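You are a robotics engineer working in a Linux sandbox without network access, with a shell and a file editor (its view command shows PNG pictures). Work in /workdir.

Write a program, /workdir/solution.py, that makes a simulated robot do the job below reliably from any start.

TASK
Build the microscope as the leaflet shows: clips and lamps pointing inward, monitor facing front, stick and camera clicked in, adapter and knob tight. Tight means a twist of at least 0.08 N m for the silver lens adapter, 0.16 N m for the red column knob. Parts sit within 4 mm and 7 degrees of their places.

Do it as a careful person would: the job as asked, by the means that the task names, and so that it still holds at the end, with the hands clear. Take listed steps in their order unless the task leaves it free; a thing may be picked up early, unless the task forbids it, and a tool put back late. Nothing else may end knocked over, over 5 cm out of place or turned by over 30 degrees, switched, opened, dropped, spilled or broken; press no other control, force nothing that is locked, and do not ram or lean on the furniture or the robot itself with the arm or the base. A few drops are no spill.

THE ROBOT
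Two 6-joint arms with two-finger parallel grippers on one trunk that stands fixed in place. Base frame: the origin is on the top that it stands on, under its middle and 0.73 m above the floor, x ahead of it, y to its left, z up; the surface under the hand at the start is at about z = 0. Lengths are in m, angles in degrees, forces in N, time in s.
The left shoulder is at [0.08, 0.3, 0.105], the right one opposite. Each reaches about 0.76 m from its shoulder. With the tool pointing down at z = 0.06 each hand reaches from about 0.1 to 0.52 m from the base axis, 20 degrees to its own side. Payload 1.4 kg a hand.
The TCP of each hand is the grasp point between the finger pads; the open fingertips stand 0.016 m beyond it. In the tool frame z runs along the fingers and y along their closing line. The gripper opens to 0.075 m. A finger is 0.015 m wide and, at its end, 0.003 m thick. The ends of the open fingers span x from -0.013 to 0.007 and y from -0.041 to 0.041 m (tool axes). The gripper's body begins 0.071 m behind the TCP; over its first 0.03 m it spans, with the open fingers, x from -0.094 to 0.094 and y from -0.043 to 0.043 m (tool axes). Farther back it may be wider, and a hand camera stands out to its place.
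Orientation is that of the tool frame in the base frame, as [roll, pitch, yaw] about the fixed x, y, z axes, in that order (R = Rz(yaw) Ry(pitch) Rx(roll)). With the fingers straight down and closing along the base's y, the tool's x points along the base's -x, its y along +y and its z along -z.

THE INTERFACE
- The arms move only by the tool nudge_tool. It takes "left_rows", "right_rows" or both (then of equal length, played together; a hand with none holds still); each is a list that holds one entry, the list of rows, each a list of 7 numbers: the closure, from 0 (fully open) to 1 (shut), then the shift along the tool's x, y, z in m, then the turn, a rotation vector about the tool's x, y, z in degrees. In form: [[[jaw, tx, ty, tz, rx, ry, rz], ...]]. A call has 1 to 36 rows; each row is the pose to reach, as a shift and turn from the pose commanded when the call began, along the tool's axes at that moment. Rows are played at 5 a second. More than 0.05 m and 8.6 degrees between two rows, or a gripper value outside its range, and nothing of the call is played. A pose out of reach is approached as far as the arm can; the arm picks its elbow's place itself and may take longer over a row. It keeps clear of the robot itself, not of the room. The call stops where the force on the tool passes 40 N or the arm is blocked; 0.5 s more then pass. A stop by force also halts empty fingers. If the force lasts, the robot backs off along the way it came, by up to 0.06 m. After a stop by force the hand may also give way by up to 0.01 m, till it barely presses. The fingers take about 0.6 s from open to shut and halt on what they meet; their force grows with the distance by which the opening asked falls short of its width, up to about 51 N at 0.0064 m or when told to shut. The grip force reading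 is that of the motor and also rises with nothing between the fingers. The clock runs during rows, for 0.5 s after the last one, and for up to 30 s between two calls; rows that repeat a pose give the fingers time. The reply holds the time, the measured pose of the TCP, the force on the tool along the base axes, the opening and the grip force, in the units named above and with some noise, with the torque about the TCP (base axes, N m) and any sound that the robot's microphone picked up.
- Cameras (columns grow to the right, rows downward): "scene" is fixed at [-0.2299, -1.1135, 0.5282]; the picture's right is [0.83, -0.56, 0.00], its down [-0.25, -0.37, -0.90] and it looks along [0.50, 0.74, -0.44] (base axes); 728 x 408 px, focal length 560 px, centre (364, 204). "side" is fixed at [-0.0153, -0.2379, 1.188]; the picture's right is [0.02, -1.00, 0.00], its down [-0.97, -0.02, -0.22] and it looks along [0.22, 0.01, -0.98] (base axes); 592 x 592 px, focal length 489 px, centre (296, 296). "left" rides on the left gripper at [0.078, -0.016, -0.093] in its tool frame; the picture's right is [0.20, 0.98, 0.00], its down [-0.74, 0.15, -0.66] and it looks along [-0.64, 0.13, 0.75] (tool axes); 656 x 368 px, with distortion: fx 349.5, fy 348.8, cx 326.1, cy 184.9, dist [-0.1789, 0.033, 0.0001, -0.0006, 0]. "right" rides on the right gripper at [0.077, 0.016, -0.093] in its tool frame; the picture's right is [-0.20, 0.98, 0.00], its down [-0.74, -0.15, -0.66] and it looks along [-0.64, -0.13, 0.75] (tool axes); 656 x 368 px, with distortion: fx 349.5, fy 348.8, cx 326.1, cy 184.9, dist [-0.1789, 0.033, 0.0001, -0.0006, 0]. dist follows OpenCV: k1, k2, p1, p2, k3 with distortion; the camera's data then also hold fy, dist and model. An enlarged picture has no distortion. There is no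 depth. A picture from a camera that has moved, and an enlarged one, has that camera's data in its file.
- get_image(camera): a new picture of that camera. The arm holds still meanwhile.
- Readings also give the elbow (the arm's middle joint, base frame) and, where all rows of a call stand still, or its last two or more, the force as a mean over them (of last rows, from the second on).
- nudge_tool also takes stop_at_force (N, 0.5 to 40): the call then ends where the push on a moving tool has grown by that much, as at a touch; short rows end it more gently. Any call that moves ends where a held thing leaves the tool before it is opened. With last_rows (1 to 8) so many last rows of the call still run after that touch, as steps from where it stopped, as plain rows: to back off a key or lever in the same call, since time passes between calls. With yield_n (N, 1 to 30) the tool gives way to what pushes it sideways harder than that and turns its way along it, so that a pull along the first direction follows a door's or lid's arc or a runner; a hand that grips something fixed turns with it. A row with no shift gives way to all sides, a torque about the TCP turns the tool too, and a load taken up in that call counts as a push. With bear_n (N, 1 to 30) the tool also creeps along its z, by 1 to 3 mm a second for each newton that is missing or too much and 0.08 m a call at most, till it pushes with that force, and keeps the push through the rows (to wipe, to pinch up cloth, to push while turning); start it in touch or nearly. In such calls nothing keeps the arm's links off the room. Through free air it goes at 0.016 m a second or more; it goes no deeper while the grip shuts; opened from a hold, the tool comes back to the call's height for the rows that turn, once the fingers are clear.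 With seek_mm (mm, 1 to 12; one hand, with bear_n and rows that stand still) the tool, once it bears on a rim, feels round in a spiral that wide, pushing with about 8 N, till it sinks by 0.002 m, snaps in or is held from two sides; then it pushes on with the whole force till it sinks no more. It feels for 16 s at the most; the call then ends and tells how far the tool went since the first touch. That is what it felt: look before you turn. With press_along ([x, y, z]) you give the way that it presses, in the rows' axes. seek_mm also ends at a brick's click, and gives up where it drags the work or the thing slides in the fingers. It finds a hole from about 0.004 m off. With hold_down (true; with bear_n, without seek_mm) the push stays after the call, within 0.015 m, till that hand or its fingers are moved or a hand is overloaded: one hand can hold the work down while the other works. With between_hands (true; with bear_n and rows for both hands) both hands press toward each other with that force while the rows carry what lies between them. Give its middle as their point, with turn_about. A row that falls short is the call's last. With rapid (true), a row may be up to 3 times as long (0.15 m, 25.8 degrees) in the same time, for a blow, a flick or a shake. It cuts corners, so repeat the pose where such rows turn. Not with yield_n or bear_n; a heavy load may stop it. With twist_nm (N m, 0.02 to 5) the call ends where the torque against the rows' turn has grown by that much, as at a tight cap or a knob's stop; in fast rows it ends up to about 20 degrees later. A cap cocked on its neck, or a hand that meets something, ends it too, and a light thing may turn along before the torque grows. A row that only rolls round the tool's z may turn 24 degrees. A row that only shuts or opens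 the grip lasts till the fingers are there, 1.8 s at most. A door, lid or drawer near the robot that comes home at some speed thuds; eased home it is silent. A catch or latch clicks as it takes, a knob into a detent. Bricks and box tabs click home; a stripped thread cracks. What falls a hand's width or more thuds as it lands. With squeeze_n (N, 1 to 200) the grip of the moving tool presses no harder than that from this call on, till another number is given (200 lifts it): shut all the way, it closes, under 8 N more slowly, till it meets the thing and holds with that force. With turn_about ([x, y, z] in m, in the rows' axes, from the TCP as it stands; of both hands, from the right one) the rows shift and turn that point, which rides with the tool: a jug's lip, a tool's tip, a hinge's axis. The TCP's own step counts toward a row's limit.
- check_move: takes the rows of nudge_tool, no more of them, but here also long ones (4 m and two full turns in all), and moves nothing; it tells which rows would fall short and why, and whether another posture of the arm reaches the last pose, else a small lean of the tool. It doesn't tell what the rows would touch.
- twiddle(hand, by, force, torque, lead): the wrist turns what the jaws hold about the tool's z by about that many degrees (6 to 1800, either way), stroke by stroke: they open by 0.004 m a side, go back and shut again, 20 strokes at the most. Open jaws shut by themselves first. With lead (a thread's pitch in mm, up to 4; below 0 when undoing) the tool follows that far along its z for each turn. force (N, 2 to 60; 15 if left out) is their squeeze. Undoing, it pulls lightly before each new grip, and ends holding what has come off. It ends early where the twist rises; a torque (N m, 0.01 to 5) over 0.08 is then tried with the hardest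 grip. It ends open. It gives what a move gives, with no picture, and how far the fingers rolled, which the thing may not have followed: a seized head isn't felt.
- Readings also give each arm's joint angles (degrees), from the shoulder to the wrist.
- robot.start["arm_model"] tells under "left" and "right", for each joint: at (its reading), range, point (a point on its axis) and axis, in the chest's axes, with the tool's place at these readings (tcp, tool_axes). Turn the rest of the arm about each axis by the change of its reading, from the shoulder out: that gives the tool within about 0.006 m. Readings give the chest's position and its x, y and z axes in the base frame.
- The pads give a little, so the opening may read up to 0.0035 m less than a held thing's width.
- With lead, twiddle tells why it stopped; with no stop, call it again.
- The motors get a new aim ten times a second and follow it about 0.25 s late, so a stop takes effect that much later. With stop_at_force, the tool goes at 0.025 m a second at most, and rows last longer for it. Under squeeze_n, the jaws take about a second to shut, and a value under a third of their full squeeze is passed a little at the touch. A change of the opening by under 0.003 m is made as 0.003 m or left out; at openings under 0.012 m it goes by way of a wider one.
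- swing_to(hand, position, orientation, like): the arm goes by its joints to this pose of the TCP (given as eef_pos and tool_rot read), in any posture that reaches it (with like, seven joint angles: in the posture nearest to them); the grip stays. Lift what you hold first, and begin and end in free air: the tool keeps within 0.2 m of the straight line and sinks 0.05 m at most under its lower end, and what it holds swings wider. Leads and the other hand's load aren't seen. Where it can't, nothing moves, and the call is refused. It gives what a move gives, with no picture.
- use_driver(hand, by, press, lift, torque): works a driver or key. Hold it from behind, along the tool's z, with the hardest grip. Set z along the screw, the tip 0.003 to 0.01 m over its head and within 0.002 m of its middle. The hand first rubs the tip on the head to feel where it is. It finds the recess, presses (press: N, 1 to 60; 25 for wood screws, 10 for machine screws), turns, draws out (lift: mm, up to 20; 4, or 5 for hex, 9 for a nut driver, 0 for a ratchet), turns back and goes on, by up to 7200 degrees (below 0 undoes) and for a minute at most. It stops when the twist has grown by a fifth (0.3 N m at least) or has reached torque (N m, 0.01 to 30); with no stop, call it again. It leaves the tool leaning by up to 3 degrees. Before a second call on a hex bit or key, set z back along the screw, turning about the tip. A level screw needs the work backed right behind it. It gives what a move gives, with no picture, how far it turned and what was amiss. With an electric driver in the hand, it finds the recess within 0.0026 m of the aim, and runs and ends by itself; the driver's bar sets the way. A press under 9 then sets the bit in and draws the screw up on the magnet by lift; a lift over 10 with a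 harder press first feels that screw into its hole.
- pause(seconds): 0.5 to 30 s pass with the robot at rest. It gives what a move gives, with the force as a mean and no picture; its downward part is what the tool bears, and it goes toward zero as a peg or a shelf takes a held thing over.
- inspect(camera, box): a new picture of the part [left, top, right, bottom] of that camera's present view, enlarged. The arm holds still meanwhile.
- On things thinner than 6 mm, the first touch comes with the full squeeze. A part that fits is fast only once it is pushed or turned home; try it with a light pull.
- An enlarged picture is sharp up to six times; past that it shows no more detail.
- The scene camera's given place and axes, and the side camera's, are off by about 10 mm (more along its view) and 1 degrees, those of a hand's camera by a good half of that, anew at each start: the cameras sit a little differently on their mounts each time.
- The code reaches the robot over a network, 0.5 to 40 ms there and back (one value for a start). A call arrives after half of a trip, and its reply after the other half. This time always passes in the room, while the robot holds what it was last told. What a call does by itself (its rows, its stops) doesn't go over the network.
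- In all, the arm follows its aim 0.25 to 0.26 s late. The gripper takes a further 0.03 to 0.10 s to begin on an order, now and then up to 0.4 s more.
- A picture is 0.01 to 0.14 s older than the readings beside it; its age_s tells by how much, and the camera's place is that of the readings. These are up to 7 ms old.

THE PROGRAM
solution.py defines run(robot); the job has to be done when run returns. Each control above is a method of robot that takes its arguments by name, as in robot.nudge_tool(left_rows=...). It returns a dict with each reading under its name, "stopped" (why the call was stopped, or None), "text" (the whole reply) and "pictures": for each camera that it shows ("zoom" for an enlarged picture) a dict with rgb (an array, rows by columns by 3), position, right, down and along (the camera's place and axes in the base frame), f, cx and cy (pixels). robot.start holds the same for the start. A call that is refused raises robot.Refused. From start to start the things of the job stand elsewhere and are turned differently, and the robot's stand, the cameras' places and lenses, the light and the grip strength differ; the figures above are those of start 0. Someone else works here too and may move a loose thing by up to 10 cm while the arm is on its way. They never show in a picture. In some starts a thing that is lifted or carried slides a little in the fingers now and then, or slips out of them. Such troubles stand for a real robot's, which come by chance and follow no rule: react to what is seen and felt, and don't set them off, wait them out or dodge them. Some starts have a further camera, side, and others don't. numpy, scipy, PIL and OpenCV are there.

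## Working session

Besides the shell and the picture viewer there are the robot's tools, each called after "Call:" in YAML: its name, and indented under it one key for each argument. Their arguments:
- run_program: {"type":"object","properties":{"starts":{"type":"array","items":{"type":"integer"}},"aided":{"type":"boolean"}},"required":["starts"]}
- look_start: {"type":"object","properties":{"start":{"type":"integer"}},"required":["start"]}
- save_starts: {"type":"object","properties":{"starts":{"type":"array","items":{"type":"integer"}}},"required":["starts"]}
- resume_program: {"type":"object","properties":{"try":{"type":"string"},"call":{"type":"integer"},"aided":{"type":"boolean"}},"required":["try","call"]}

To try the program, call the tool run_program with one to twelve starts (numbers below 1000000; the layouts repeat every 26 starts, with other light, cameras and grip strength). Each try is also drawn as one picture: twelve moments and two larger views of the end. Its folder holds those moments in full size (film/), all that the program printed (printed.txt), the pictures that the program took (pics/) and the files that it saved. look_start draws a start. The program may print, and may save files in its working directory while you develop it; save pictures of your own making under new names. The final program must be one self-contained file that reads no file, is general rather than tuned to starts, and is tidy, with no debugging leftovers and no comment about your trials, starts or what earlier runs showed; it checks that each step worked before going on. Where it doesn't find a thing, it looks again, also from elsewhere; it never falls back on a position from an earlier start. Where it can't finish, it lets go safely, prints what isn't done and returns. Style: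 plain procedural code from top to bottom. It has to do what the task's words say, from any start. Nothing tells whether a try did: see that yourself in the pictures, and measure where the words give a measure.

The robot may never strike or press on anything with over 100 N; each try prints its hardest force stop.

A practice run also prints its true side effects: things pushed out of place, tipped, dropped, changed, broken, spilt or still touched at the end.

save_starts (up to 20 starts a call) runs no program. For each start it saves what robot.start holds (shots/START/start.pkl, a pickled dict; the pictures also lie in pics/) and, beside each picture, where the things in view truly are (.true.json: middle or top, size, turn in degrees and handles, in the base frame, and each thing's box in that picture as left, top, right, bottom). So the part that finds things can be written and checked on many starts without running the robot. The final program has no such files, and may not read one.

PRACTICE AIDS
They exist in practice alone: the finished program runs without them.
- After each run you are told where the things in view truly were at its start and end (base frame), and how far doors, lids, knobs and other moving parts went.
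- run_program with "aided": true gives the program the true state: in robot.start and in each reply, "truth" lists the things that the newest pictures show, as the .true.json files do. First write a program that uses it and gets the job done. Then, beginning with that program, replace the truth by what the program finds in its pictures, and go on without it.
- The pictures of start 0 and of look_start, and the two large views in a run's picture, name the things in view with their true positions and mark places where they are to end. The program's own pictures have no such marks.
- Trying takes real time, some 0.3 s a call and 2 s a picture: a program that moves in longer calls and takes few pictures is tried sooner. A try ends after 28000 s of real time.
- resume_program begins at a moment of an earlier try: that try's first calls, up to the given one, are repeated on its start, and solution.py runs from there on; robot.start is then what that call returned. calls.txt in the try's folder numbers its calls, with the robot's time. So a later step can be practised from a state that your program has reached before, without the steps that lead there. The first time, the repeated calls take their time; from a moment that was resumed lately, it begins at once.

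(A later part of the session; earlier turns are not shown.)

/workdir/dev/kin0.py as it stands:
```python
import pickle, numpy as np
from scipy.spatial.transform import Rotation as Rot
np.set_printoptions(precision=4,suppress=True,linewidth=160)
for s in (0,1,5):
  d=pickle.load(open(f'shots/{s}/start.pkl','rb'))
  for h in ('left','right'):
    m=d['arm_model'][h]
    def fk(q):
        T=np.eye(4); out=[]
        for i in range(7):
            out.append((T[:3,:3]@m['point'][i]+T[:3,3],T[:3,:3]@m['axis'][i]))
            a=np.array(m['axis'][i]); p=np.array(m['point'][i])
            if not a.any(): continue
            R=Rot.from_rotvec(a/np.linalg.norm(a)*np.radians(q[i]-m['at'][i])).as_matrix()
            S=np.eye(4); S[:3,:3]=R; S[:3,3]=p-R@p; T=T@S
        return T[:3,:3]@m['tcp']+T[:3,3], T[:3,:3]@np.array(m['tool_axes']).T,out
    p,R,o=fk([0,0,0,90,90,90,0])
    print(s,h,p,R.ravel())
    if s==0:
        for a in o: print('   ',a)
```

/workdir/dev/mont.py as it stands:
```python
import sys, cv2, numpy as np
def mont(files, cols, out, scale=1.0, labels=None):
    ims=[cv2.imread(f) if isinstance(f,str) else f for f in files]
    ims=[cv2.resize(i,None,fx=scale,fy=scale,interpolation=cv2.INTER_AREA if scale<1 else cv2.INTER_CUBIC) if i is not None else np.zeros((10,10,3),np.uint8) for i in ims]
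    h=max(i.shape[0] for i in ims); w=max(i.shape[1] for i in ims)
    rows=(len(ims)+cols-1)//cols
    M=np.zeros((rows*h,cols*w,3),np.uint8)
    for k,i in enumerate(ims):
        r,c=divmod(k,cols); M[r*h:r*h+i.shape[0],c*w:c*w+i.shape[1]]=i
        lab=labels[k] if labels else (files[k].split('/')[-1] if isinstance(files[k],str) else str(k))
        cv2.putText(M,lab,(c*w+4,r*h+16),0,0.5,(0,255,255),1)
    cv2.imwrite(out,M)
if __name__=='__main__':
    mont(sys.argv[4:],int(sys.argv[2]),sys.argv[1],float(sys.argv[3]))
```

```bash
cd /workdir; cut -c1-420 runs/005_start5/printed.txt | head -135; ls runs/005_start5/pics; python3 dev/mont.py tmp/a.png 2 1.0 runs/005_start5/pics/00[1-4]*.png
```

```text
/workdir/runs/005_start5 True 2
start 0.0 [0.1599, -0.5463, 0.1236] [-179.7, -0.3, 179.9] [-59.5, 2.8, 0.0, 102.1, 75.0, 90.4, -59.3] [-0.2, 0.5, -0.2] None
0.960383415222168
time_s: 1.5
left_eef_pos: [0.3978, 0.2948, 0.1151]
left_tool_rot: [-179.5, -0.3, 180.0]
left_contact_force: [-0.3, 0.7, -0.5]
left_wrist_torque: [-0.03, 0.01, -0.01]
left_opening: 0.075
left_gripper_force: 0.1
left_joint angles: [0.5, 24.9, 0.0, 76.5, 78.9, 89.5, 0.5]
left_elbow: [0.1909, 0.2988, 0.3449]
right_eef_pos: [0.1598, -0.545, 0.162]
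right_tool_rot: [-179.5, -0.2, 179.8]
right_contact_force: [-0.2, 1.7, -2.1]
right_wrist_torque: [-0.02, -0.03, -0.03]
right_opening: 0.075
right_gripper_force: 0.0
right_joint angles: [-59.4, 2.8, 0.0, 93.4, 83.5, 90.4, -59.2]
right_elbow: [0.077, -0.3283, 0.3692]
right joints allow a turn about the tool's z of: [190.0, -50.0]
chest position: [0.0001, -0.0, 0.105]
chest axes: [[1.0, 0.0, 0.0], [0.0, 1.0, 0.0], [0.0, 0.0, 1.0]]
dict_keys(['stopped', 'text', 'time_s', 'left_eef_pos', 'left_tool_rot', 'left_contact_force', 'left_wrist_torque', 'left_opening', 'left_gripper_force', 'left_joint angles', 'left_elbow', 'right_eef_pos', 'right_tool_rot', 'right_contact_force', 'right_wrist_torque', 'right_opening', 'right_gripper_force', 'right_joint angles', 'right_elbow', "right joints allow a turn about the tool's z of", 'chest position', 'ches
{'stopped': None, 'text': 'right hand would fall short: row 1, 2 (row 1: joint 4 at its end (1 is at the shoulder); short by 0.004 m and 0.0 degrees; no clear posture reaches the last pose from here; it does with the tool turned by [-30.0, 0.0, 0.0] degrees about the base axes)', 'right hand would fall short': 'row 1, 2 (row 1: joint 4 at its end (1 is at the shoulder); short by 0.004 m and 0.0 degrees; no clear post
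1 1 2.2 [0.1596, -0.545, 0.1621] [-179.6, -0.3, 179.8] [-59.4, 2.8, 0.0, 93.4, 83.6, 90.4, -59.2] [-0.3, 3.4, -1.8] None
1 1 2.9 [0.1596, -0.545, 0.1621] [-179.5, -0.2, 179.8] [-59.4, 2.8, 0.0, 93.4, 83.6, 90.4, -59.2] [-1.2, 1.9, -2.0] None
1 1 3.7 [0.1585, -0.5454, 0.1619] [-179.5, -0.2, 179.8] [-59.6, 2.8, 0.0, 93.4, 83.6, 90.4, -59.4] [0.1, 2.5, -1.7] None
1 1 4.4 [0.1578, -0.5459, 0.1621] [-179.5, -0.2, 179.8] [-59.8, 2.8, 0.0, 93.4, 83.6, 90.4, -59.6] [1.0, 1.5, -1.3] None
1 1 5.1 [0.1575, -0.546, 0.1621] [-179.5, -0.2, 179.8] [-59.9, 2.8, 0.0, 93.4, 83.6, 90.4, -59.7] [0.4, 0.5, -0.7] None
1 1 5.8 [0.1562, -0.5467, 0.1623] [-179.5, -0.2, 179.8] [-60.2, 2.7, 0.0, 93.4, 83.6, 90.4, -60.0] [0.9, -0.1, 0.2] None
1 1 6.6 [0.1556, -0.5458, 0.1621] [-179.7, -0.4, 179.8] [-60.1, 2.7, 0.0, 93.4, 83.8, 90.4, -60.0] [0.6, -0.1, -0.2] None
1 1 7.3 [0.1543, -0.5466, 0.1623] [-179.7, -0.3, 179.9] [-60.4, 2.7, 0.0, 93.4, 83.8, 90.5, -60.3] [2.4, -1.3, 1.2] None
1 -1 8.0 [0.1542, -0.5467, 0.1623] [-179.7, -0.4, 179.9] [-60.5, 2.7, 0.0, 93.4, 83.8, 90.5, -60.3] [0.7, -0.8, 0.4] None
1 -1 8.8 [0.1545, -0.5462, 0.1624] [-179.8, -0.4, 179.9] [-60.4, 2.7, 0.0, 93.4, 83.9, 90.4, -60.3] [0.4, 1.3, -0.8] None
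1 -1 9.5 [0.1553, -0.5461, 0.1622] [-179.8, -0.4, 180.0] [-60.2, 2.8, 0.0, 93.3, 83.9, 90.4, -60.3] [-0.3, 0.8, -1.3] None
1 -1 10.2 [0.1555, -0.5459, 0.1622] [-179.8, -0.4, 180.0] [-60.2, 2.8, 0.0, 93.3, 83.9, 90.4, -60.2] [-0.9, 0.0, -0.8] None
1 -1 10.9 [0.1557, -0.5458, 0.1625] [-179.8, -0.4, 180.0] [-60.1, 2.8, 0.0, 93.3, 83.9, 90.4, -60.1] [-1.6, 0.3, -0.4] None
1 -1 11.7 [0.1568, -0.5452, 0.1622] [-179.8, -0.4, 180.0] [-59.9, 2.8, 0.0, 93.3, 83.9, 90.4, -59.9] [-1.2, 1.0, -2.0] None
1 -1 12.4 [0.1573, -0.5449, 0.1625] [-179.8, -0.4, 180.0] [-59.7, 2.8, 0.0, 93.3, 83.9, 90.4, -59.7] [-2.2, 1.5, -2.1] None
1 -1 13.1 [0.1587, -0.5454, 0.1629] [-179.7, -0.3, -180.0] [-59.6, 3.0, 0.0, 93.0, 83.9, 90.4, -59.5] [-2.1, 2.0, -1.1] None
2 1 13.8 [0.1592, -0.545, 0.1629] [-179.7, -0.3, 179.9] [-59.4, 3.0, 0.0, 93.0, 83.9, 90.4, -59.4] [-1.0, 0.9, -2.8] None
2 1 14.6 [0.1592, -0.545, 0.1629] [-179.7, -0.3, 179.9] [-59.4, 2.9, 0.0, 93.0, 83.9, 90.4, -59.4] [-1.1, 0.0, -0.2] None
2 1 15.3 [0.1594, -0.5449, 0.1629] [-179.7, -0.3, 179.9] [-59.4, 2.9, 0.0, 93.0, 83.9, 90.4, -59.3] [-0.5, -1.9, 0.2] None
2 1 16.0 [0.1597, -0.5448, 0.1629] [-179.6, -0.3, 179.9] [-59.3, 2.9, 0.0, 93.0, 83.9, 90.4, -59.2] [0.1, -1.8, 1.0] None
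2 1 16.7 [0.1609, -0.544, 0.1627] [-179.7, -0.3, 179.9] [-59.1, 2.9, 0.0, 93.1, 83.9, 90.4, -59.0] [0.7, -2.4, 1.3] None
2 1 17.5 [0.1612, -0.5434, 0.1628] [-179.6, -0.3, 179.9] [-58.9, 2.8, 0.0, 93.2, 83.9, 90.4, -58.8] [1.0, -2.6, 1.3] None
2 1 18.2 [0.1609, -0.5429, 0.1629] [-179.6, -0.3, 179.9] [-58.9, 2.7, 0.0, 93.3, 83.9, 90.4, -58.8] [0.0, -3.6, 1.2] None
2 1 18.9 [0.16, -0.5407, 0.1622] [-179.8, -0.4, 179.9] [-58.9, 2.3, 0.0, 93.8, 83.9, 90.4, -58.8] [0.4, -2.8, 1.6] None
2 -1 19.6 [0.16, -0.5407, 0.1622] [-179.8, -0.4, 179.9] [-58.9, 2.3, 0.0, 93.8, 83.9, 90.4, -58.8] [0.7, -2.1, 2.5] None
2 -1 20.4 [0.1599, -0.5408, 0.1621] [-179.8, -0.4, 179.9] [-58.9, 2.3, 0.0, 93.8, 83.8, 90.4, -58.8] [0.3, -1.7, 1.4] None
2 -1 21.1 [0.1597, -0.5409, 0.1622] [-179.8, -0.4, 179.9] [-58.9, 2.3, 0.0, 93.8, 83.9, 90.4, -58.8] [0.4, -0.5, 0.1] None
2 -1 21.8 [0.1595, -0.5411, 0.1622] [-179.8, -0.4, 179.8] [-59.0, 2.3, 0.0, 93.8, 83.9, 90.4, -58.8] [0.0, 0.8, -0.6] None
2 -1 22.5 [0.1595, -0.5411, 0.1622] [-179.8, -0.4, 179.8] [-59.0, 2.3, 0.0, 93.8, 83.9, 90.4, -58.8] [-0.3, 0.4, 0.3] None
2 -1 23.3 [0.1597, -0.5423, 0.1625] [-179.7, -0.4, 179.7] [-59.1, 2.5, 0.0, 93.5, 83.9, 90.4, -58.8] [-1.4, 2.6, -1.6] None
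2 -1 24.0 [0.1602, -0.5432, 0.163] [-179.7, -0.3, 179.7] [-59.1, 2.7, 0.0, 93.3, 83.9, 90.4, -58.9] [-0.9, 3.0, -2.4] None
2 -1 24.7 [0.1602, -0.5435, 0.1629] [-179.7, -0.3, 179.8] [-59.1, 2.8, 0.0, 93.2, 83.9, 90.4, -59.0] [-2.2, 2.9, -2.7] None
3 1 25.4 [0.16, -0.5436, 0.1628] [-179.7, -0.3, 179.8] [-59.2, 2.8, 0.0, 93.2, 83.9, 90.4, -59.0] [0.0, 2.0, -1.8] None
3 1 26.2 [0.1597, -0.5439, 0.1624] [-179.7, -0.3, 179.8] [-59.3, 2.8, 0.0, 93.3, 83.9, 90.4, -59.1] [0.5, 1.0, -0.7] None
3 1 26.9 [0.1599, -0.5442, 0.1623] [-179.6, -0.3, 179.8] [-59.3, 2.8, 0.0, 93.3, 83.8, 90.4, -59.1] [0.8, 1.6, 0.7] None
3 1 27.6 [0.1601, -0.5449, 0.1624] [-179.5, -0.2, 179.8] [-59.3, 2.8, 0.0, 93.3, 83.6, 90.4, -59.1] [0.2, 0.6, 1.7] None
3 1 28.4 [0.1602, -0.545, 0.1617] [-179.6, -0.3, 179.8] [-59.3, 2.9, 0.0, 93.3, 83.6, 90.4, -59.1] [0.1, 1.0, 0.0] None
3 1 29.1 [0.1608, -0.5454, 0.1608] [-179.5, -0.2, 179.8] [-59.2, 2.9, 0.0, 93.5, 83.2, 90.4, -59.1] [0.0, -0.1, 1.1] None
3 1 29.8 [0.1603, -0.5455, 0.1595] [-179.5, -0.2, 179.8] [-59.3, 2.9, 0.0, 93.7, 83.0, 90.4, -59.1] [0.5, 0.6, 1.9] None
3 1 30.5 [0.1607, -0.5452, 0.1581] [-179.6, -0.3, 179.9] [-59.2, 2.9, 0.0, 94.1, 82.8, 90.4, -59.1] [0.3, -0.4, 1.5] None
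3 -1 31.3 [0.1604, -0.5453, 0.1581] [-179.6, -0.3, 179.8] [-59.3, 2.9, 0.0, 94.1, 82.8, 90.4, -59.2] [0.5, 0.4, 0.7] None
3 -1 32.0 [0.1608, -0.5448, 0.1582] [-179.7, -0.3, 179.9] [-59.2, 2.9, 0.0, 94.1, 82.9, 90.4, -59.1] [-2.5, 2.1, -2.9] None
3 -1 32.7 [0.1606, -0.5448, 0.1582] [-179.7, -0.3, 179.9] [-59.2, 2.9, 0.0, 94.1, 82.9, 90.4, -59.1] [-0.6, 1.8, -1.1] None
3 -1 33.4 [0.1604, -0.5449, 0.159] [-179.7, -0.3, 179.9] [-59.2, 3.0, 0.0, 93.9, 83.1, 90.4, -59.1] [-2.1, 1.4, -1.7] None
3 -1 34.2 [0.1604, -0.545, 0.1598] [-179.7, -0.3, 179.9] [-59.2, 2.9, 0.0, 93.7, 83.2, 90.4, -59.1] [-1.2, 2.0, -1.8] None
3 -1 34.9 [0.1605, -0.545, 0.1607] [-179.6, -0.3, 179.9] [-59.2, 3.0, 0.0, 93.5, 83.4, 90.4, -59.1] [-0.8, 2.4, -1.6] None
3 -1 35.6 [0.1598, -0.5443, 0.1609] [-179.8, -0.4, 179.8] [-59.3, 3.0, 0.0, 93.4, 83.6, 90.4, -59.1] [-1.4, 4.1, -3.2] None
3 -1 36.3 [0.1604, -0.5444, 0.1622] [-179.7, -0.3, 179.9] [-59.1, 3.0, 0.0, 93.2, 83.8, 90.4, -59.1] [-3.0, 4.3, -3.3] None
22.813902616500854
pause 38.9 [0.1601, -0.5448, 0.1624] [-179.6, -0.3, 179.9] [-59.2, 3.0, 0.0, 93.1, 83.7, 90.4, -59.1] [-1.0, 1.6, -2.0] None
4 1 39.6 [0.1606, -0.5452, 0.1624] [-179.5, -0.3, 179.9] [-59.2, 2.9, 0.0, 93.2, 83.6, 90.5, -59.1] [1.1, -1.0, 0.2] None
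4 1 40.3 [0.1608, -0.5462, 0.1626] [-179.1, -0.1, 179.9] [-59.2, 2.8, 0.0, 93.2, 83.3, 90.6, -59.1] [2.1, -3.6, 2.8] None
4 1 41.0 [0.1606, -0.5461, 0.1626] [-178.8, -0.4, 180.0] [-59.0, 2.5, 0.0, 93.5, 83.1, 91.0, -59.0] [0.8, -2.3, 1.8] None
4 1 41.8 [0.1607, -0.5461, 0.1626] [-178.8, -0.4, 180.0] [-59.0, 2.6, 0.0, 93.5, 83.1, 90.9, -59.0] [0.2, -0.5, 0.5] None
4 1 42.5 [0.161, -0.5469, 0.1628] [-178.0, 0.0, -180.0] [-59.0, 2.0, 0.0, 94.0, 82.3, 91.0, -59.0] [0.6, -2.4, 1.0] None
4 1 43.2 [0.1601, -0.5465, 0.163] [-177.6, -0.2, -179.9] [-58.8, 1.5, 0.0, 94.4, 82.1, 91.4, -59.0] [1.1, -2.5, 1.8] None
4 -1 43.9 [0.1612, -0.5464, 0.163] [-177.5, -0.2, -179.9] [-58.6, 1.6, 0.0, 94.4, 81.9, 91.4, -58.8] [0.0, -2.8, 1.0] None
4 -1 44.7 [0.1611, -0.5464, 0.163] [-177.5, -0.1, -179.9] [-58.7, 1.5, 0.0, 94.4, 81.9, 91.4, -58.9] [1.3, -1.8, 1.3] None
4 -1 45.4 [0.1594, -0.5457, 0.163] [-177.8, -0.2, 179.9] [-59.0, 1.6, 0.0, 94.4, 82.3, 91.3, -58.9] [-1.9, 3.5, -2.7] None
4 -1 46.1 [0.1598, -0.5464, 0.1634] [-178.4, -0.5, 179.9] [-59.0, 2.4, 0.0, 93.6, 83.0, 91.3, -58.9] [0.4, 0.6, -1.0] None
4 -1 46.9 [0.1597, -0.5453, 0.1638] [-179.0, -0.5, 179.9] [-59.1, 2.6, 0.0, 93.2, 83.5, 91.0, -59.0] [-2.2, 5.0, -3.7] None
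4 -1 47.7 [0.1597, -0.545, 0.1636] [-179.3, -0.3, 179.8] [-59.2, 2.7, 0.0, 93.2, 83.7, 90.6, -59.1] [-1.8, 3.9, -2.6] None
5 1 48.4 [0.1602, -0.5451, 0.1622] [-179.7, -0.7, 179.9] [-59.1, 3.3, 0.0, 92.9, 84.0, 90.7, -59.1] [-1.2, 2.4, -2.2] None
5 1 49.1 [0.1598, -0.5454, 0.1624] [-179.6, -0.8, 179.9] [-59.1, 3.2, 0.0, 92.9, 84.0, 90.9, -59.1] [-0.6, 1.8, -2.1] None
5 1 49.8 [0.1593, -0.5449, 0.1628] [-179.9, -1.4, 180.0] [-59.0, 3.5, 0.0, 92.7, 84.4, 91.2, -59.0] [-2.2, 1.8, -2.5] None
5 1 50.6 [0.1592, -0.5451, 0.1629] [-179.7, -1.9, -179.9] [-58.7, 3.6, 0.0, 92.6, 84.5, 91.8, -58.8] [-2.5, 1.9, -2.5] None
5 1 51.3 [0.16, -0.5453, 0.1631] [180.0, -2.5, -179.8] [-58.3, 4.2, 0.0, 92.1, 85.0, 92.1, -58.5] [-2.7, 2.0, -2.0] None
5 1 52.0 [0.1601, -0.5455, 0.1631] [-179.8, -3.0, 179.8] [-58.1, 4.4, 0.0, 91.9, 85.0, 92.6, -57.9] [-2.2, 2.0, -2.4] None
5 -1 52.8 [0.1593, -0.5459, 0.1629] [-179.8, -2.9, 179.6] [-58.3, 4.4, 0.0, 91.9, 85.0, 92.6, -57.9] [-1.2, 1.3, -2.9] None
5 -1 53.5 [0.1596, -0.5457, 0.1628] [-179.9, -2.6, 179.6] [-58.4, 4.4, 0.0, 92.0, 84.9, 92.3, -58.0] [-0.3, -0.1, -0.3] None
5 -1 54.2 [0.1597, -0.5464, 0.1628] [-179.8, -2.6, 180.0] [-58.4, 4.3, 0.0, 92.0, 84.8, 92.3, -58.4] [0.6, -1.8, 0.3] None
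5 -1 54.9 [0.1605, -0.5464, 0.1626] [-180.0, -1.9, -180.0] [-58.7, 4.2, 0.0, 92.0, 84.7, 91.6, -58.7] [2.5, -0.7, 1.8] None
5 -1 55.6 [0.1606, -0.5464, 0.1628] [179.9, -1.4, -180.0] [-58.9, 4.1, 0.0, 92.0, 84.7, 91.2, -58.9] [2.0, -2.7, 1.4] None
5 -1 56.4 [0.1607, -0.5463, 0.163] [179.8, -1.0, 179.9] [-59.2, 4.0, 0.0, 92.0, 84.6, 90.7, -59.1] [1.8, -2.4, 1.3] None
6 1 57.1 [0.1606, -0.5462, 0.163] [179.8, -1.0, 179.7] [-59.2, 4.0, 0.0, 92.0, 84.6, 90.8, -58.9] [1.9, -1.4, 0.0] None
6 1 57.8 [0.1608, -0.5464, 0.1628] [-180.0, -0.9, 179.3] [-59.2, 4.0, 0.0, 92.0, 84.5, 90.8, -58.5] [1.7, -0.2, 0.8] None
6 1 58.6 [0.1596, -0.5469, 0.1628] [-180.0, -0.9, 178.9] [-59.5, 4.0, 0.0, 92.0, 84.5, 90.8, -58.3] [1.6, -1.1, 0.7] None
6 1 59.3 [0.1595, -0.5466, 0.1628] [-180.0, -0.9, 178.5] [-59.5, 4.0, 0.0, 92.0, 84.5, 90.8, -58.0] [0.1, -1.3, 1.1] None
6 1 60.0 [0.1595, -0.5458, 0.1629] [-180.0, -0.9, 177.9] [-59.5, 4.0, 0.0, 92.0, 84.5, 90.8, -57.4] [0.5, -0.7, 0.7] None
6 1 60.7 [0.1596, -0.5454, 0.1629] [180.0, -0.9, 177.5] [-59.5, 4.0, 0.0, 92.0, 84.5, 90.8, -56.9] [1.2, -2.8, 0.7] None
6 -1 61.5 [0.1596, -0.5454, 0.1629] [180.0, -0.9, 177.5] [-59.5, 4.0, 0.0, 92.0, 84.5, 90.8, -57.0] [1.0, 1.0, 0.1] None
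6 -1 62.2 [0.1597, -0.5456, 0.1629] [-180.0, -0.9, 177.8] [-59.4, 4.0, 0.0, 92.0, 84.5, 90.8, -57.2] [-0.5, -0.7, 0.4] None
6 -1 62.9 [0.1603, -0.5457, 0.1629] [-180.0, -0.9, 178.1] [-59.3, 3.9, 0.0, 92.0, 84.5, 90.8, -57.4] [1.7, -3.8, 2.0] None
6 -1 63.6 [0.1604, -0.5459, 0.1629] [180.0, -0.9, 178.4] [-59.3, 3.9, 0.0, 92.1, 84.5, 90.8, -57.6] [1.7, -2.5, 0.5] None
6 -1 64.4 [0.1603, -0.5463, 0.1631] [180.0, -0.9, 179.0] [-59.3, 3.9, 0.0, 92.1, 84.5, 90.7, -58.2] [0.4, -2.1, 1.2] None
6 -1 65.1 [0.1598, -0.5467, 0.1627] [-179.9, -0.8, 179.6] [-59.4, 3.7, 0.0, 92.3, 84.3, 90.8, -59.0] [1.2, -2.4, 1.5] None
0.8966639041900635
taken
0.5323464870452881
0.78 times; it has an f, cx and cy of its own {'position': array([ 0.0831, -0.5297,  0.2574]), 'right': array([ 0.2104,  0.9776, -0.0046]), 'down': array([ 0.7469, -0.1577,  0.6459]), 'along': array([ 0.6308, -0.1394, -0.7633]), 'f': 271.9, 'cx': 324.2, 'cy': 187.5, 'age_s': 0.026, 'rgb': (373, 656, 3)} dict_keys(['stopped', 'text', '0.78 times; it has an f, cx and cy of its own', 'pictures'])
0.5602903366088867
1.89 times; it has an f, cx and cy of its own {'position': array([ 0.0831, -0.5297,  0.2574]), 'right': array([ 0.2104,  0.9776, -0.0046]), 'down': array([ 0.7469, -0.1577,  0.6459]), 'along': array([ 0.6308, -0.1394, -0.7634]), 'f': 660.6, 'cx': 323.4, 'cy': 188.3, 'age_s': 0.056, 'rgb': (373, 656, 3)}
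0.44727587699890137
1.46 times; it has an f, cx and cy of its own {'position': array([ 0.0831, -0.5297,  0.2574]), 'right': array([ 0.2104,  0.9776, -0.0046]), 'down': array([ 0.7469, -0.1577,  0.6459]), 'along': array([ 0.6308, -0.1394, -0.7634]), 'f': 510.4, 'cx': 627.5, 'cy': 346.3, 'age_s': 0.042, 'rgb': (373, 656, 3)}
0.7569139003753662
time_s: 66.2
left_eef_pos: [0.3979, 0.2951, 0.1152]
left_tool_rot: [-179.5, -0.3, 180.0]
left_contact_force: [1.8, 0.2, 0.4]
left_wrist_torque: [0.02, 0.01, 0.0]
left_opening: 0.075
left_gripper_force: 0.1
left_joint angles: [0.5, 24.9, 0.0, 76.5, 78.9, 89.5, 0.5]
left_elbow: [0.1909, 0.2988, 0.3449]
right_eef_pos: [0.2472, -0.4509, 0.2454]
right_tool_rot: [-179.6, 28.8, 149.9]
right_contact_force: [-0.7, -1.6, -2.9]
right_wrist_torque: [-0.01, 0.03, 0.05]
right_opening: 0.075
right_gripper_force: 0.1
000_left.json
000_left.png
000_right.json
000_right.png
000_scene.json
000_scene.png
000_side.json
000_side.png
100_right.json
100_right.png
101_zoom.json
101_zoom.png
102_zoom.json
102_zoom.png
103_zoom.json
103_zoom.png[ WARN:0@0.011] global loadsave.cpp:275 findDecoder imread_('runs/005_start5/pics/00[1-4]*.png'): can't open/read file: check file path/integrity
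```

View /workdir/tmp/a.png

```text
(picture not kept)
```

```bash
cd /workdir; python3 dev/mont.py tmp/a.png 2 1.2 runs/005_start5/pics/10*.png
```

```text
(no output)
```

View /workdir/tmp/a.png

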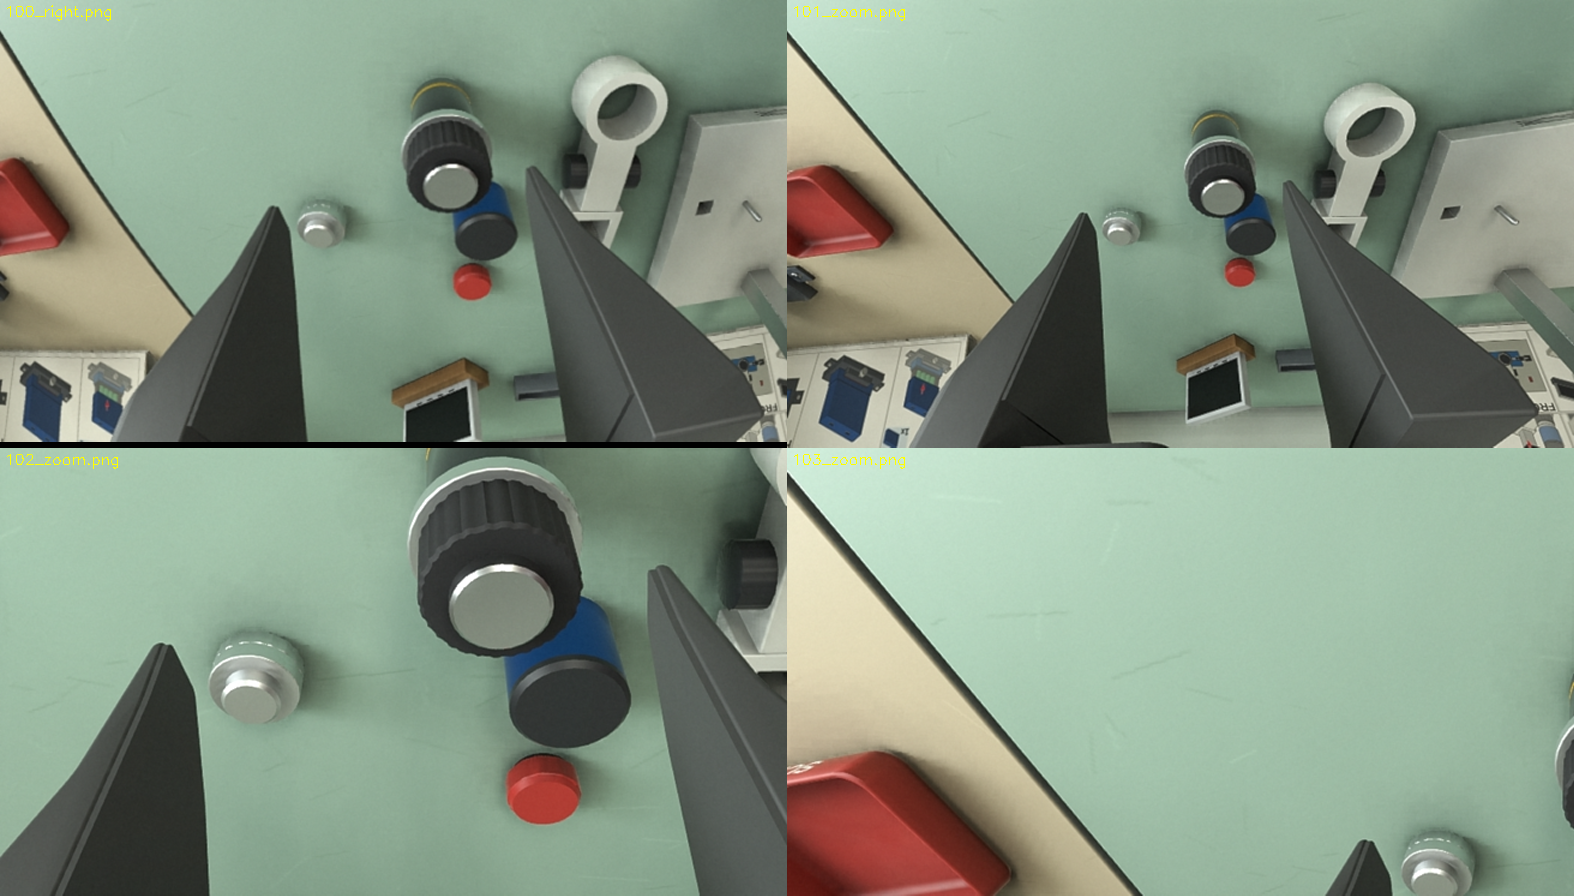

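```bash
cd /workdir
cat > dev/k.py <<'EOF'
import numpy as np
from scipy.spatial.transform import Rotation
np.set_printoptions(precision=4,suppress=True,linewidth=170)
def rot(v):
    return Rotation.from_rotvec(np.array(v,float)).as_matrix()
def rotvec(R):
    return Rotation.from_matrix(R).as_rotvec()
def pose(p=(0,0,0),R=np.eye(3)):
    T=np.eye(4); T[:3,:3]=R; T[:3,3]=p; return T
def inv(T):
    return pose(-T[:3,:3].T@T[:3,3],T[:3,:3].T)
def apply(T,P):
    return np.asarray(P)@T[:3,:3].T+T[:3,3]
def flat(x,y,yaw,z=0):
    return pose((x,y,z),rot((0,0,np.radians(yaw))))
SH={'left':np.array([0.06,0.3,0.105]),'right':np.array([0.06,-0.3,0.105])}
SIGN={'left':np.array([-1,1,1,1,-1,-1]),'right':np.ones(6)}
ZERO=np.array([0,0,90,90,90,0.])
LO=np.radians([-145,-85,-85,-175,-85,-115]); HI=np.radians([145,115,82,-5,85,115])
def joints(r,h):
    return np.radians((np.array(r[h+'_joint angles'])[[0,1,3,4,5,6]]-ZERO)*SIGN[h])
def fk_all(h,q):
    ax=[(0,0,1),(0,1,0),(0,1,0),(0,1,0),(-1,0,0),(0,0,-1)]
    off=[SH[h],(0.02,0,0),(0,0,0.264),(0.245,0,0.06),(0,0,-0.074),(0,0,0)]
    T=np.eye(4); out=[]
    for a,o,v in zip(ax,off,q):
        T=T@pose(o,rot(np.array(a)*v)); out.append(T)
    out.append(T@pose((0,0,-0.1662),np.diag([-1,1,-1.])))
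    return out
def fk(h,q): return fk_all(h,q)[-1]
def ik(h,T):
    T=np.asarray(T); z=T[...,:3,2]; y=T[...,:3,1]
    W=T[...,:3,3]-0.1662*z-SH[h]
    q1=np.arctan2(W[...,1],W[...,0]); c,s=np.cos(q1),np.sin(q1)
    out=z[...,0]*c+z[...,1]*s; side=-z[...,0]*s+z[...,1]*c
    q5=-np.arcsin(np.clip(side,-1,1))
    pitch=np.arctan2(-out,-z[...,2])
    a=np.stack([np.cos(pitch)*c,np.cos(pitch)*s,-np.sin(pitch)],-1)
    q6=np.arctan2((y*a).sum(-1),-(T[...,:3,0]*a).sum(-1))
    r=np.hypot(W[...,0],W[...,1])-0.02+0.074*np.sin(pitch); hz=W[...,2]+0.074*np.cos(pitch)
    L1,L2=0.264,np.hypot(0.245,0.06); d=np.hypot(r,hz)
    with np.errstate(invalid='ignore'):
        q2=np.arctan2(r,hz)-np.arccos((L1*L1+d*d-L2*L2)/(2*L1*d))
        q3=np.arccos((d*d-L1*L1-L2*L2)/(2*L1*L2))-np.arctan2(0.245,0.06)
    return np.stack([q1,q2,q3,pitch-q2-q3,q5,q6],-1)
def read_pose(r,h):
    return pose(r[h+'_eef_pos'],Rotation.from_euler('xyz',r[h+'_tool_rot'],degrees=True).as_matrix())
def cam_pose(p):
    R=np.array([p['right'],p['down'],p['along']]).T
    U,_,V=np.linalg.svd(R)
    return pose(p['position'],U@V)
def margin(q):
    return np.degrees(np.nan_to_num(np.minimum(q-LO,HI-q),nan=-9).min(-1))
class Arm:
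    def __init__(s,robot,h):
        s.robot=robot; s.h=h; s.r=robot.start; s.cmd=read_pose(s.r,h); s.jaw=0
    def play(s,poses,**kw):
        for i in range(0,len(poses),36):
            rows=[]
            for T in poses[i:i+36]:
                D=inv(s.cmd)@T; rows.append([s.jaw,*map(float,D[:3,3]),*map(float,np.degrees(rotvec(D[:3,:3])))])
            s.r=s.robot.nudge_tool(**{s.h+'_rows':[rows]},**kw); s.cmd=poses[i:i+36][-1]
            if s.r['stopped']: print('STOPPED',s.r['stopped']); s.cmd=read_pose(s.r,s.h)
        return s.r
    def goq(s,q,hold=2):
        q0=ik(s.h,s.cmd); n=2
        while True:
            P=[fk(s.h,q0+(q-q0)*t) for t in np.linspace(0,1,n)]
            if all(np.linalg.norm(a[:3,3]-b[:3,3])<0.035 and np.linalg.norm(rotvec(a[:3,:3].T@b[:3,:3]))<0.13 for a,b in zip(P,P[1:])): break
            n+=1
        return s.play(P[1:]+[P[-1]]*hold)
    def rise(s,z=0.3):
        T=s.cmd.copy(); P=[]; q1=ik(s.h,T)[0]; ax=np.array([np.sin(q1),-np.cos(q1),0])
        while T[2,3]<z:
            T=T.copy(); T[2,3]+=0.015
            while not ik(s.h,T)[3]<np.radians(-8): T[:3,:3]=rot(ax*0.01)@T[:3,:3]
            P.append(T)
        return s.play(P)
if __name__=='__main__':
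    import pickle
    for st in (0,1,5,14):
        d=pickle.load(open(f'shots/{st}/start.pkl','rb'))
        for h in SH:
            q=joints(d,h); T=read_pose(d,h); D=inv(T)@fk(h,q)
            print(st,h,np.degrees(q),np.degrees(ik(h,T)-q),D[:3,3],np.degrees(rotvec(D[:3,:3])))
            X=inv(T)@cam_pose(d['pictures'][h]); print('    ',X[:3,3],np.degrees(rotvec(X[:3,:3])))
    for i in range(5):
        q=LO+(HI-LO)*np.random.rand(6); print(np.degrees(q),np.degrees(ik('right',fk('right',q))-q))
EOF
python3 dev/k.py
```

```text
0 left [ -0.5  24.8 -14.6  -9.8   0.4  -0.5] [ -0.0999 -10.244   13.7448  -3.5051   0.0042  -0.0999] [-0.0439  0.0002  0.0002] [-0.0035  0.0035 -0.    ]
     [ 0.0776 -0.0158 -0.0936] [-34.4089 -28.0718  74.7063]
0 right [  0.5  25.7 -16.5  -8.   -0.5   0.5] [  0.113  -10.4548  14.0746  -3.7242   0.0883   0.1129] [-0.0439 -0.      0.0001] [-0.0895  0.1043  0.0009]
     [ 0.077   0.0163 -0.0936] [-29.5514 -36.2059  96.8771]
1 left [ 61.9  21.4  -9.9 -12.    0.5  61.7] [ 6.4036 -4.3477  5.9973 -1.5973  0.0741  6.3001] [-0.0443 -0.0001 -0.0001] [-0.002   0.0224  0.1035]
     [ 0.0776 -0.0162 -0.0938] [-34.3864 -27.9001  74.7869]
1 right [  0.4  25.5 -16.4  -8.2  -0.4   0.6] [  0.1278 -10.3993  14.0418  -3.6477  -0.0114   0.1278] [-0.0441 -0.0003 -0.0001] [0.0094 0.0041 0.0001]
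     [ 0.0778  0.0157 -0.0935] [-29.5726 -36.1658  96.8894]
5 left [ -0.5  24.9 -13.5 -11.1   0.5  -0.5] [ -0.0836 -10.2251  13.7439  -3.5239   0.003   -0.0836] [-0.0441  0.0001  0.0002] [-0.0026  0.0044 -0.    ]
     [ 0.0751 -0.0154 -0.0907] [-34.3892 -27.9118  74.7632]
5 right [-59.5   2.8  12.1 -15.    0.4 -59.3] [-8.1774 -4.3378  4.3593 -0.0844 -0.0083 -8.2788] [-0.044  -0.0002 -0.0001] [-0.0103 -0.0066  0.1011]
     [ 0.0777  0.0161 -0.0936] [-29.454  -36.1731  96.9271]
14 left [ -0.4  24.7 -14.8  -9.4   0.4  -0.5] [ -0.0975 -10.3194  13.8485  -3.5322  -0.0948  -0.0974] [-0.0442 -0.0001 -0.    ] [ 0.0956  0.0035 -0.    ]
     [ 0.0773 -0.0163 -0.0933] [-34.4378 -27.9192  74.5775]
14 right [-78.   16.   -3.7 -12.7   0.5 -77.8] [-7.2837 -1.4983  1.8692 -0.4347 -0.0586 -7.2872] [-0.0439  0.     -0.0001] [-0.0034  0.0042  0.0035]
     [ 0.0778  0.0156 -0.0933] [-29.7017 -36.184   96.6962]
[ 53.6102  62.0618 -35.1954 -50.4081  10.8895  24.7917] [ 0. -0.  0. -0.  0.  0.]
[  58.8306  104.1749   76.3074 -143.1298  -74.9723  -32.3231] [-180.     -332.0556   -2.194   259.5446  149.9446  180.    ]
[ 127.9849  -23.3768   21.4907 -149.818    57.8334  -26.9683] [ 0.  0.  0.  0.  0. -0.]
[-25.7244 -69.5578 -82.3489 -81.9365 -22.0268 -30.8788] [180.     118.8531  50.7981 -61.9649  44.0536 180.    ]
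[  96.7744   76.1667  -38.8081 -130.6591   21.7015  -36.0098] [ 0. -0.  0. -0.  0.  0.]
```

```bash
cd /workdir; sed -i 's/pose((0,0,-0.1662),np.diag/pose((-0.044,0,-0.1662),np.diag/; s/W=T\[...,:3,3\]-0.1662\*z-SH\[h\]/W=T[...,:3,3]-0.1662*z-0.044*T[...,:3,0]-SH[h]/' dev/k.py; python3 dev/k.py | head -8
cat > solution.py <<'EOF'
import sys, pickle
sys.path.insert(0,'/workdir/dev')
from k import *
def zoom(robot,h,pic,P,rad,log,name,r):
    C=cam_pose(pic); p=apply(inv(C),P); x,y=p[:2]/p[2]; r2=x*x+y*y; k=1-0.1789*r2+0.033*r2*r2
    u,v=326.1+349.5*x*k,184.9+348.8*y*k; w=max(31,349.5*rad/p[2])
    box=[max(0,u-w*1.78),max(0,v-w),min(656,u+w*1.78),min(368,v+w)]
    z=robot.inspect(camera=h,box=[int(b) for b in box])['pictures']['zoom']
    log.append(dict(name=name,pic=z,hand=h,r={k:v for k,v in r.items() if k not in('pictures','truth')}))
def run(robot):
    rng=np.random.default_rng(0); log=[]
    h='right'; a=Arm(robot,h); X=inv(read_pose(robot.start,h))@cam_pose(robot.start['pictures'][h])
    things={}
    for t in robot.start['truth']: things[t['name']+('2' if t['name'] in things else '')]=t
    a.rise(0.3)
    targets={'base':(np.array([0.30,-0.265,0.05]),0.16,24)}
    for n,t in things.items():
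        if 'dock' not in n: targets[n]=(np.array(t['centre']),max(t['size'])*0.55+0.03,3)
    del targets['stage clip2']
    for n,(P,rad,cnt) in targets.items():
        got=[]
        while len(got)<cnt:
            q=np.radians(rng.uniform([-80,-60,-60,-85,-60,-100],[80,60,60,-8,60,100]))
            F=fk_all(h,q); T=F[-1]; C=T@X; p=apply(inv(C),P)
            if not(0.27<T[2,3]<0.38) or C[2,3]<0.27 or T[2,2]>-0.4 or T[0,3]>0.42 or T[1,3]>0.05 or F[3][0,3]<0.1 and F[3][1,3]>-0.3: continue
            if np.hypot(*(T[:2,3]-SH[h][:2]))<0.2 or np.hypot(*(C[:2,3]-SH[h][:2]))<0.16: continue
            if not(0.15<p[2]<0.5 and abs(p[0]/p[2])<0.25 and -0.3<p[1]/p[2]<0.0): continue
            if n!='base' and any(np.linalg.norm(C[:3,3]-g)<0.1 for g in got) and rng.random()<0.98: continue
            got.append(C[:3,3]); r=a.goq(q,3)
            pic=dict(position=(read_pose(r,h)@X)[:3,3],right=(read_pose(r,h)@X)[:3,0],down=(read_pose(r,h)@X)[:3,1],along=(read_pose(r,h)@X)[:3,2])
            zoom(robot,h,pic,P,rad,log,n,r)
    for jaw in (0,0.3,0.6,0.9,1):
        a.jaw=jaw; r=a.play([a.cmd]*5)
        z=robot.inspect(camera=h,box=[60,60,600,368])['pictures']['zoom']
        log.append(dict(name='fingers',pic=z,hand=h,r={k:v for k,v in r.items() if k not in('pictures','truth')}))
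    pickle.dump((log,things),open('log.pkl','wb'))
EOF
```

```text
0 left [ -0.5  24.8 -14.6  -9.8   0.4  -0.5] [-0.0308  0.0269 -0.076   0.0454  0.0037 -0.0308] [0.0001 0.0002 0.0002] [-0.0035  0.0035 -0.    ]
     [ 0.0776 -0.0158 -0.0936] [-34.4089 -28.0718  74.7063]
0 right [  0.5  25.7 -16.5  -8.   -0.5   0.5] [ 0.0428 -0.0768  0.0968 -0.1238  0.0896  0.0427] [ 0.0001 -0.     -0.    ] [-0.0895  0.1043  0.0009]
     [ 0.077   0.0163 -0.0936] [-29.5514 -36.2059  96.8771]
1 left [ 61.9  21.4  -9.9 -12.    0.5  61.7] [ 0.0557 -0.0169  0.0524 -0.0439  0.0211 -0.0478] [-0.0003 -0.     -0.0001] [-0.002   0.0224  0.1035]
     [ 0.0776 -0.0162 -0.0938] [-34.3864 -27.9001  74.7869]
1 right [  0.4  25.5 -16.4  -8.2  -0.4   0.6] [ 0.0444 -0.0251  0.06   -0.0395 -0.0101  0.0444] [-0.0001 -0.0003 -0.0001] [0.0094 0.0041 0.0001]
     [ 0.0778  0.0157 -0.0935] [-29.5726 -36.1658  96.8894]
```

Call:
run_program:
  starts: [5]
  aided: true

```text
start 5: the program ran to its end; ended at 819 s after 144 calls; force stops 0; side effects: none; picture: runs/006_start5/film.png
truly, at the start (base frame, m): blue stage plate middle [0.239, -0.052, 0.005], turned -115.0 degrees; stage clip middle [0.315, -0.026, 0.007], turned -84.0 degrees; spot lamp middle [0.385, -0.008, 0.051], turned -1.0 degrees; stage clip middle [0.218, 0.074, 0.007], turned -63.0 degrees; spot lamp middle [0.384, -0.068, 0.051], turned -1.0 degrees; long column sleeve middle [0.431, -0.137, 0.039], turned -96.0 degrees; short column sleeve middle [0.438, 0.037, 0.023], turned -105.0 degrees; focus arm middle [0.243, -0.434, 0.014], turned -98.0 degrees; zoom lens middle [0.191, -0.536, 0.046], turned -70.0 degrees; grey monitor bracket middle [0.548, -0.409, 0.011], turned -92.0 degrees; small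 monitor middle [0.532, -0.579, 0.045], turned -56.0 degrees; red memory stick middle [0.373, -0.126, 0.031], turned -91.0 degrees; silver lens adapter middle [0.268, -0.636, 0.012], turned -79.0 degrees; blue camera middle [0.274, -0.517, 0.021], turned -85.0 degrees; red column knob middle [0.35, -0.529, 0.009], turned -106.0 degrees; white dock middle [0.41, 0.345, 0.026], turned -90.0 degrees
truly, at the end (base frame, m): blue stage plate middle [0.239, -0.052, 0.005], turned -115.0 degrees; stage clip middle [0.315, -0.026, 0.007], turned -84.0 degrees; spot lamp middle [0.385, -0.008, 0.051], turned -1.0 degrees; stage clip middle [0.218, 0.074, 0.007], turned -63.0 degrees; spot lamp middle [0.384, -0.068, 0.051], turned -1.0 degrees; long column sleeve middle [0.431, -0.137, 0.039], turned -96.0 degrees; short column sleeve middle [0.438, 0.037, 0.023], turned -105.0 degrees; focus arm middle [0.243, -0.434, 0.014], turned -98.0 degrees; zoom lens middle [0.191, -0.536, 0.046], turned -70.0 degrees; grey monitor bracket middle [0.548, -0.409, 0.011], turned -92.0 degrees; small monitor middle [0.532, -0.579, 0.045], turned -56.0 degrees; red memory stick middle [0.373, -0.126, 0.031], turned -91.0 degrees; silver lens adapter middle [0.268, -0.636, 0.012], turned -79.0 degrees; blue camera middle [0.274, -0.517, 0.021], turned -85.0 degrees; red column knob middle [0.35, -0.529, 0.009], turned -106.0 degrees; white dock middle [0.41, 0.345, 0.026], turned -90.0 degrees
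```

```bash
cd /workdir; python3 - <<'EOF'
import sys,pickle,cv2
sys.path.insert(0,'dev')
from mont import mont
log,th=pickle.load(open('runs/006_start5/log.pkl','rb'))
print([(i,l['name']) for i,l in enumerate(log)][24:])
ims=[l['pic']['rgb'][...,::-1] for l in log]
mont(ims[:12],3,'tmp/a.png',0.8,[str(i) for i in range(12)])
mont(ims[24:45],3,'tmp/b.png',0.8,[str(i) for i in range(24,45)])
mont(ims[45:],3,'tmp/c.png',0.8,[str(i) for i in range(45,len(ims))])
EOF
```

```text
[(24, 'blue stage plate'), (25, 'blue stage plate'), (26, 'blue stage plate'), (27, 'stage clip'), (28, 'stage clip'), (29, 'stage clip'), (30, 'spot lamp'), (31, 'spot lamp'), (32, 'spot lamp'), (33, 'spot lamp2'), (34, 'spot lamp2'), (35, 'spot lamp2'), (36, 'long column sleeve'), (37, 'long column sleeve'), (38, 'long column sleeve'), (39, 'short column sleeve'), (40, 'short column sleeve'), (41, 'short column sleeve'), (42, 'focus arm'), (43, 'focus arm'), (44, 'focus arm'), (45, 'zoom lens'), (46, 'zoom lens'), (47, 'zoom lens'), (48, 'grey monitor bracket'), (49, 'grey monitor bracket'), (50, 'grey monitor bracket'), (51, 'small monitor'), (52, 'small monitor'), (53, 'small monitor'), (54, 'red memory stick'), (55, 'red memory stick'), (56, 'red memory stick'), (57, 'silver lens adapter'), (58, 'silver lens adapter'), (59, 'silver lens adapter'), (60, 'blue camera'), (61, 'blue camera'), (62, 'blue camera'), (63, 'red column knob'), (64, 'red column knob'), (65, 'red column knob'), (66, 'fingers'), (67, 'fingers'), (68, 'fingers'), (69, 'fingers'), (70, 'fingers')]
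```

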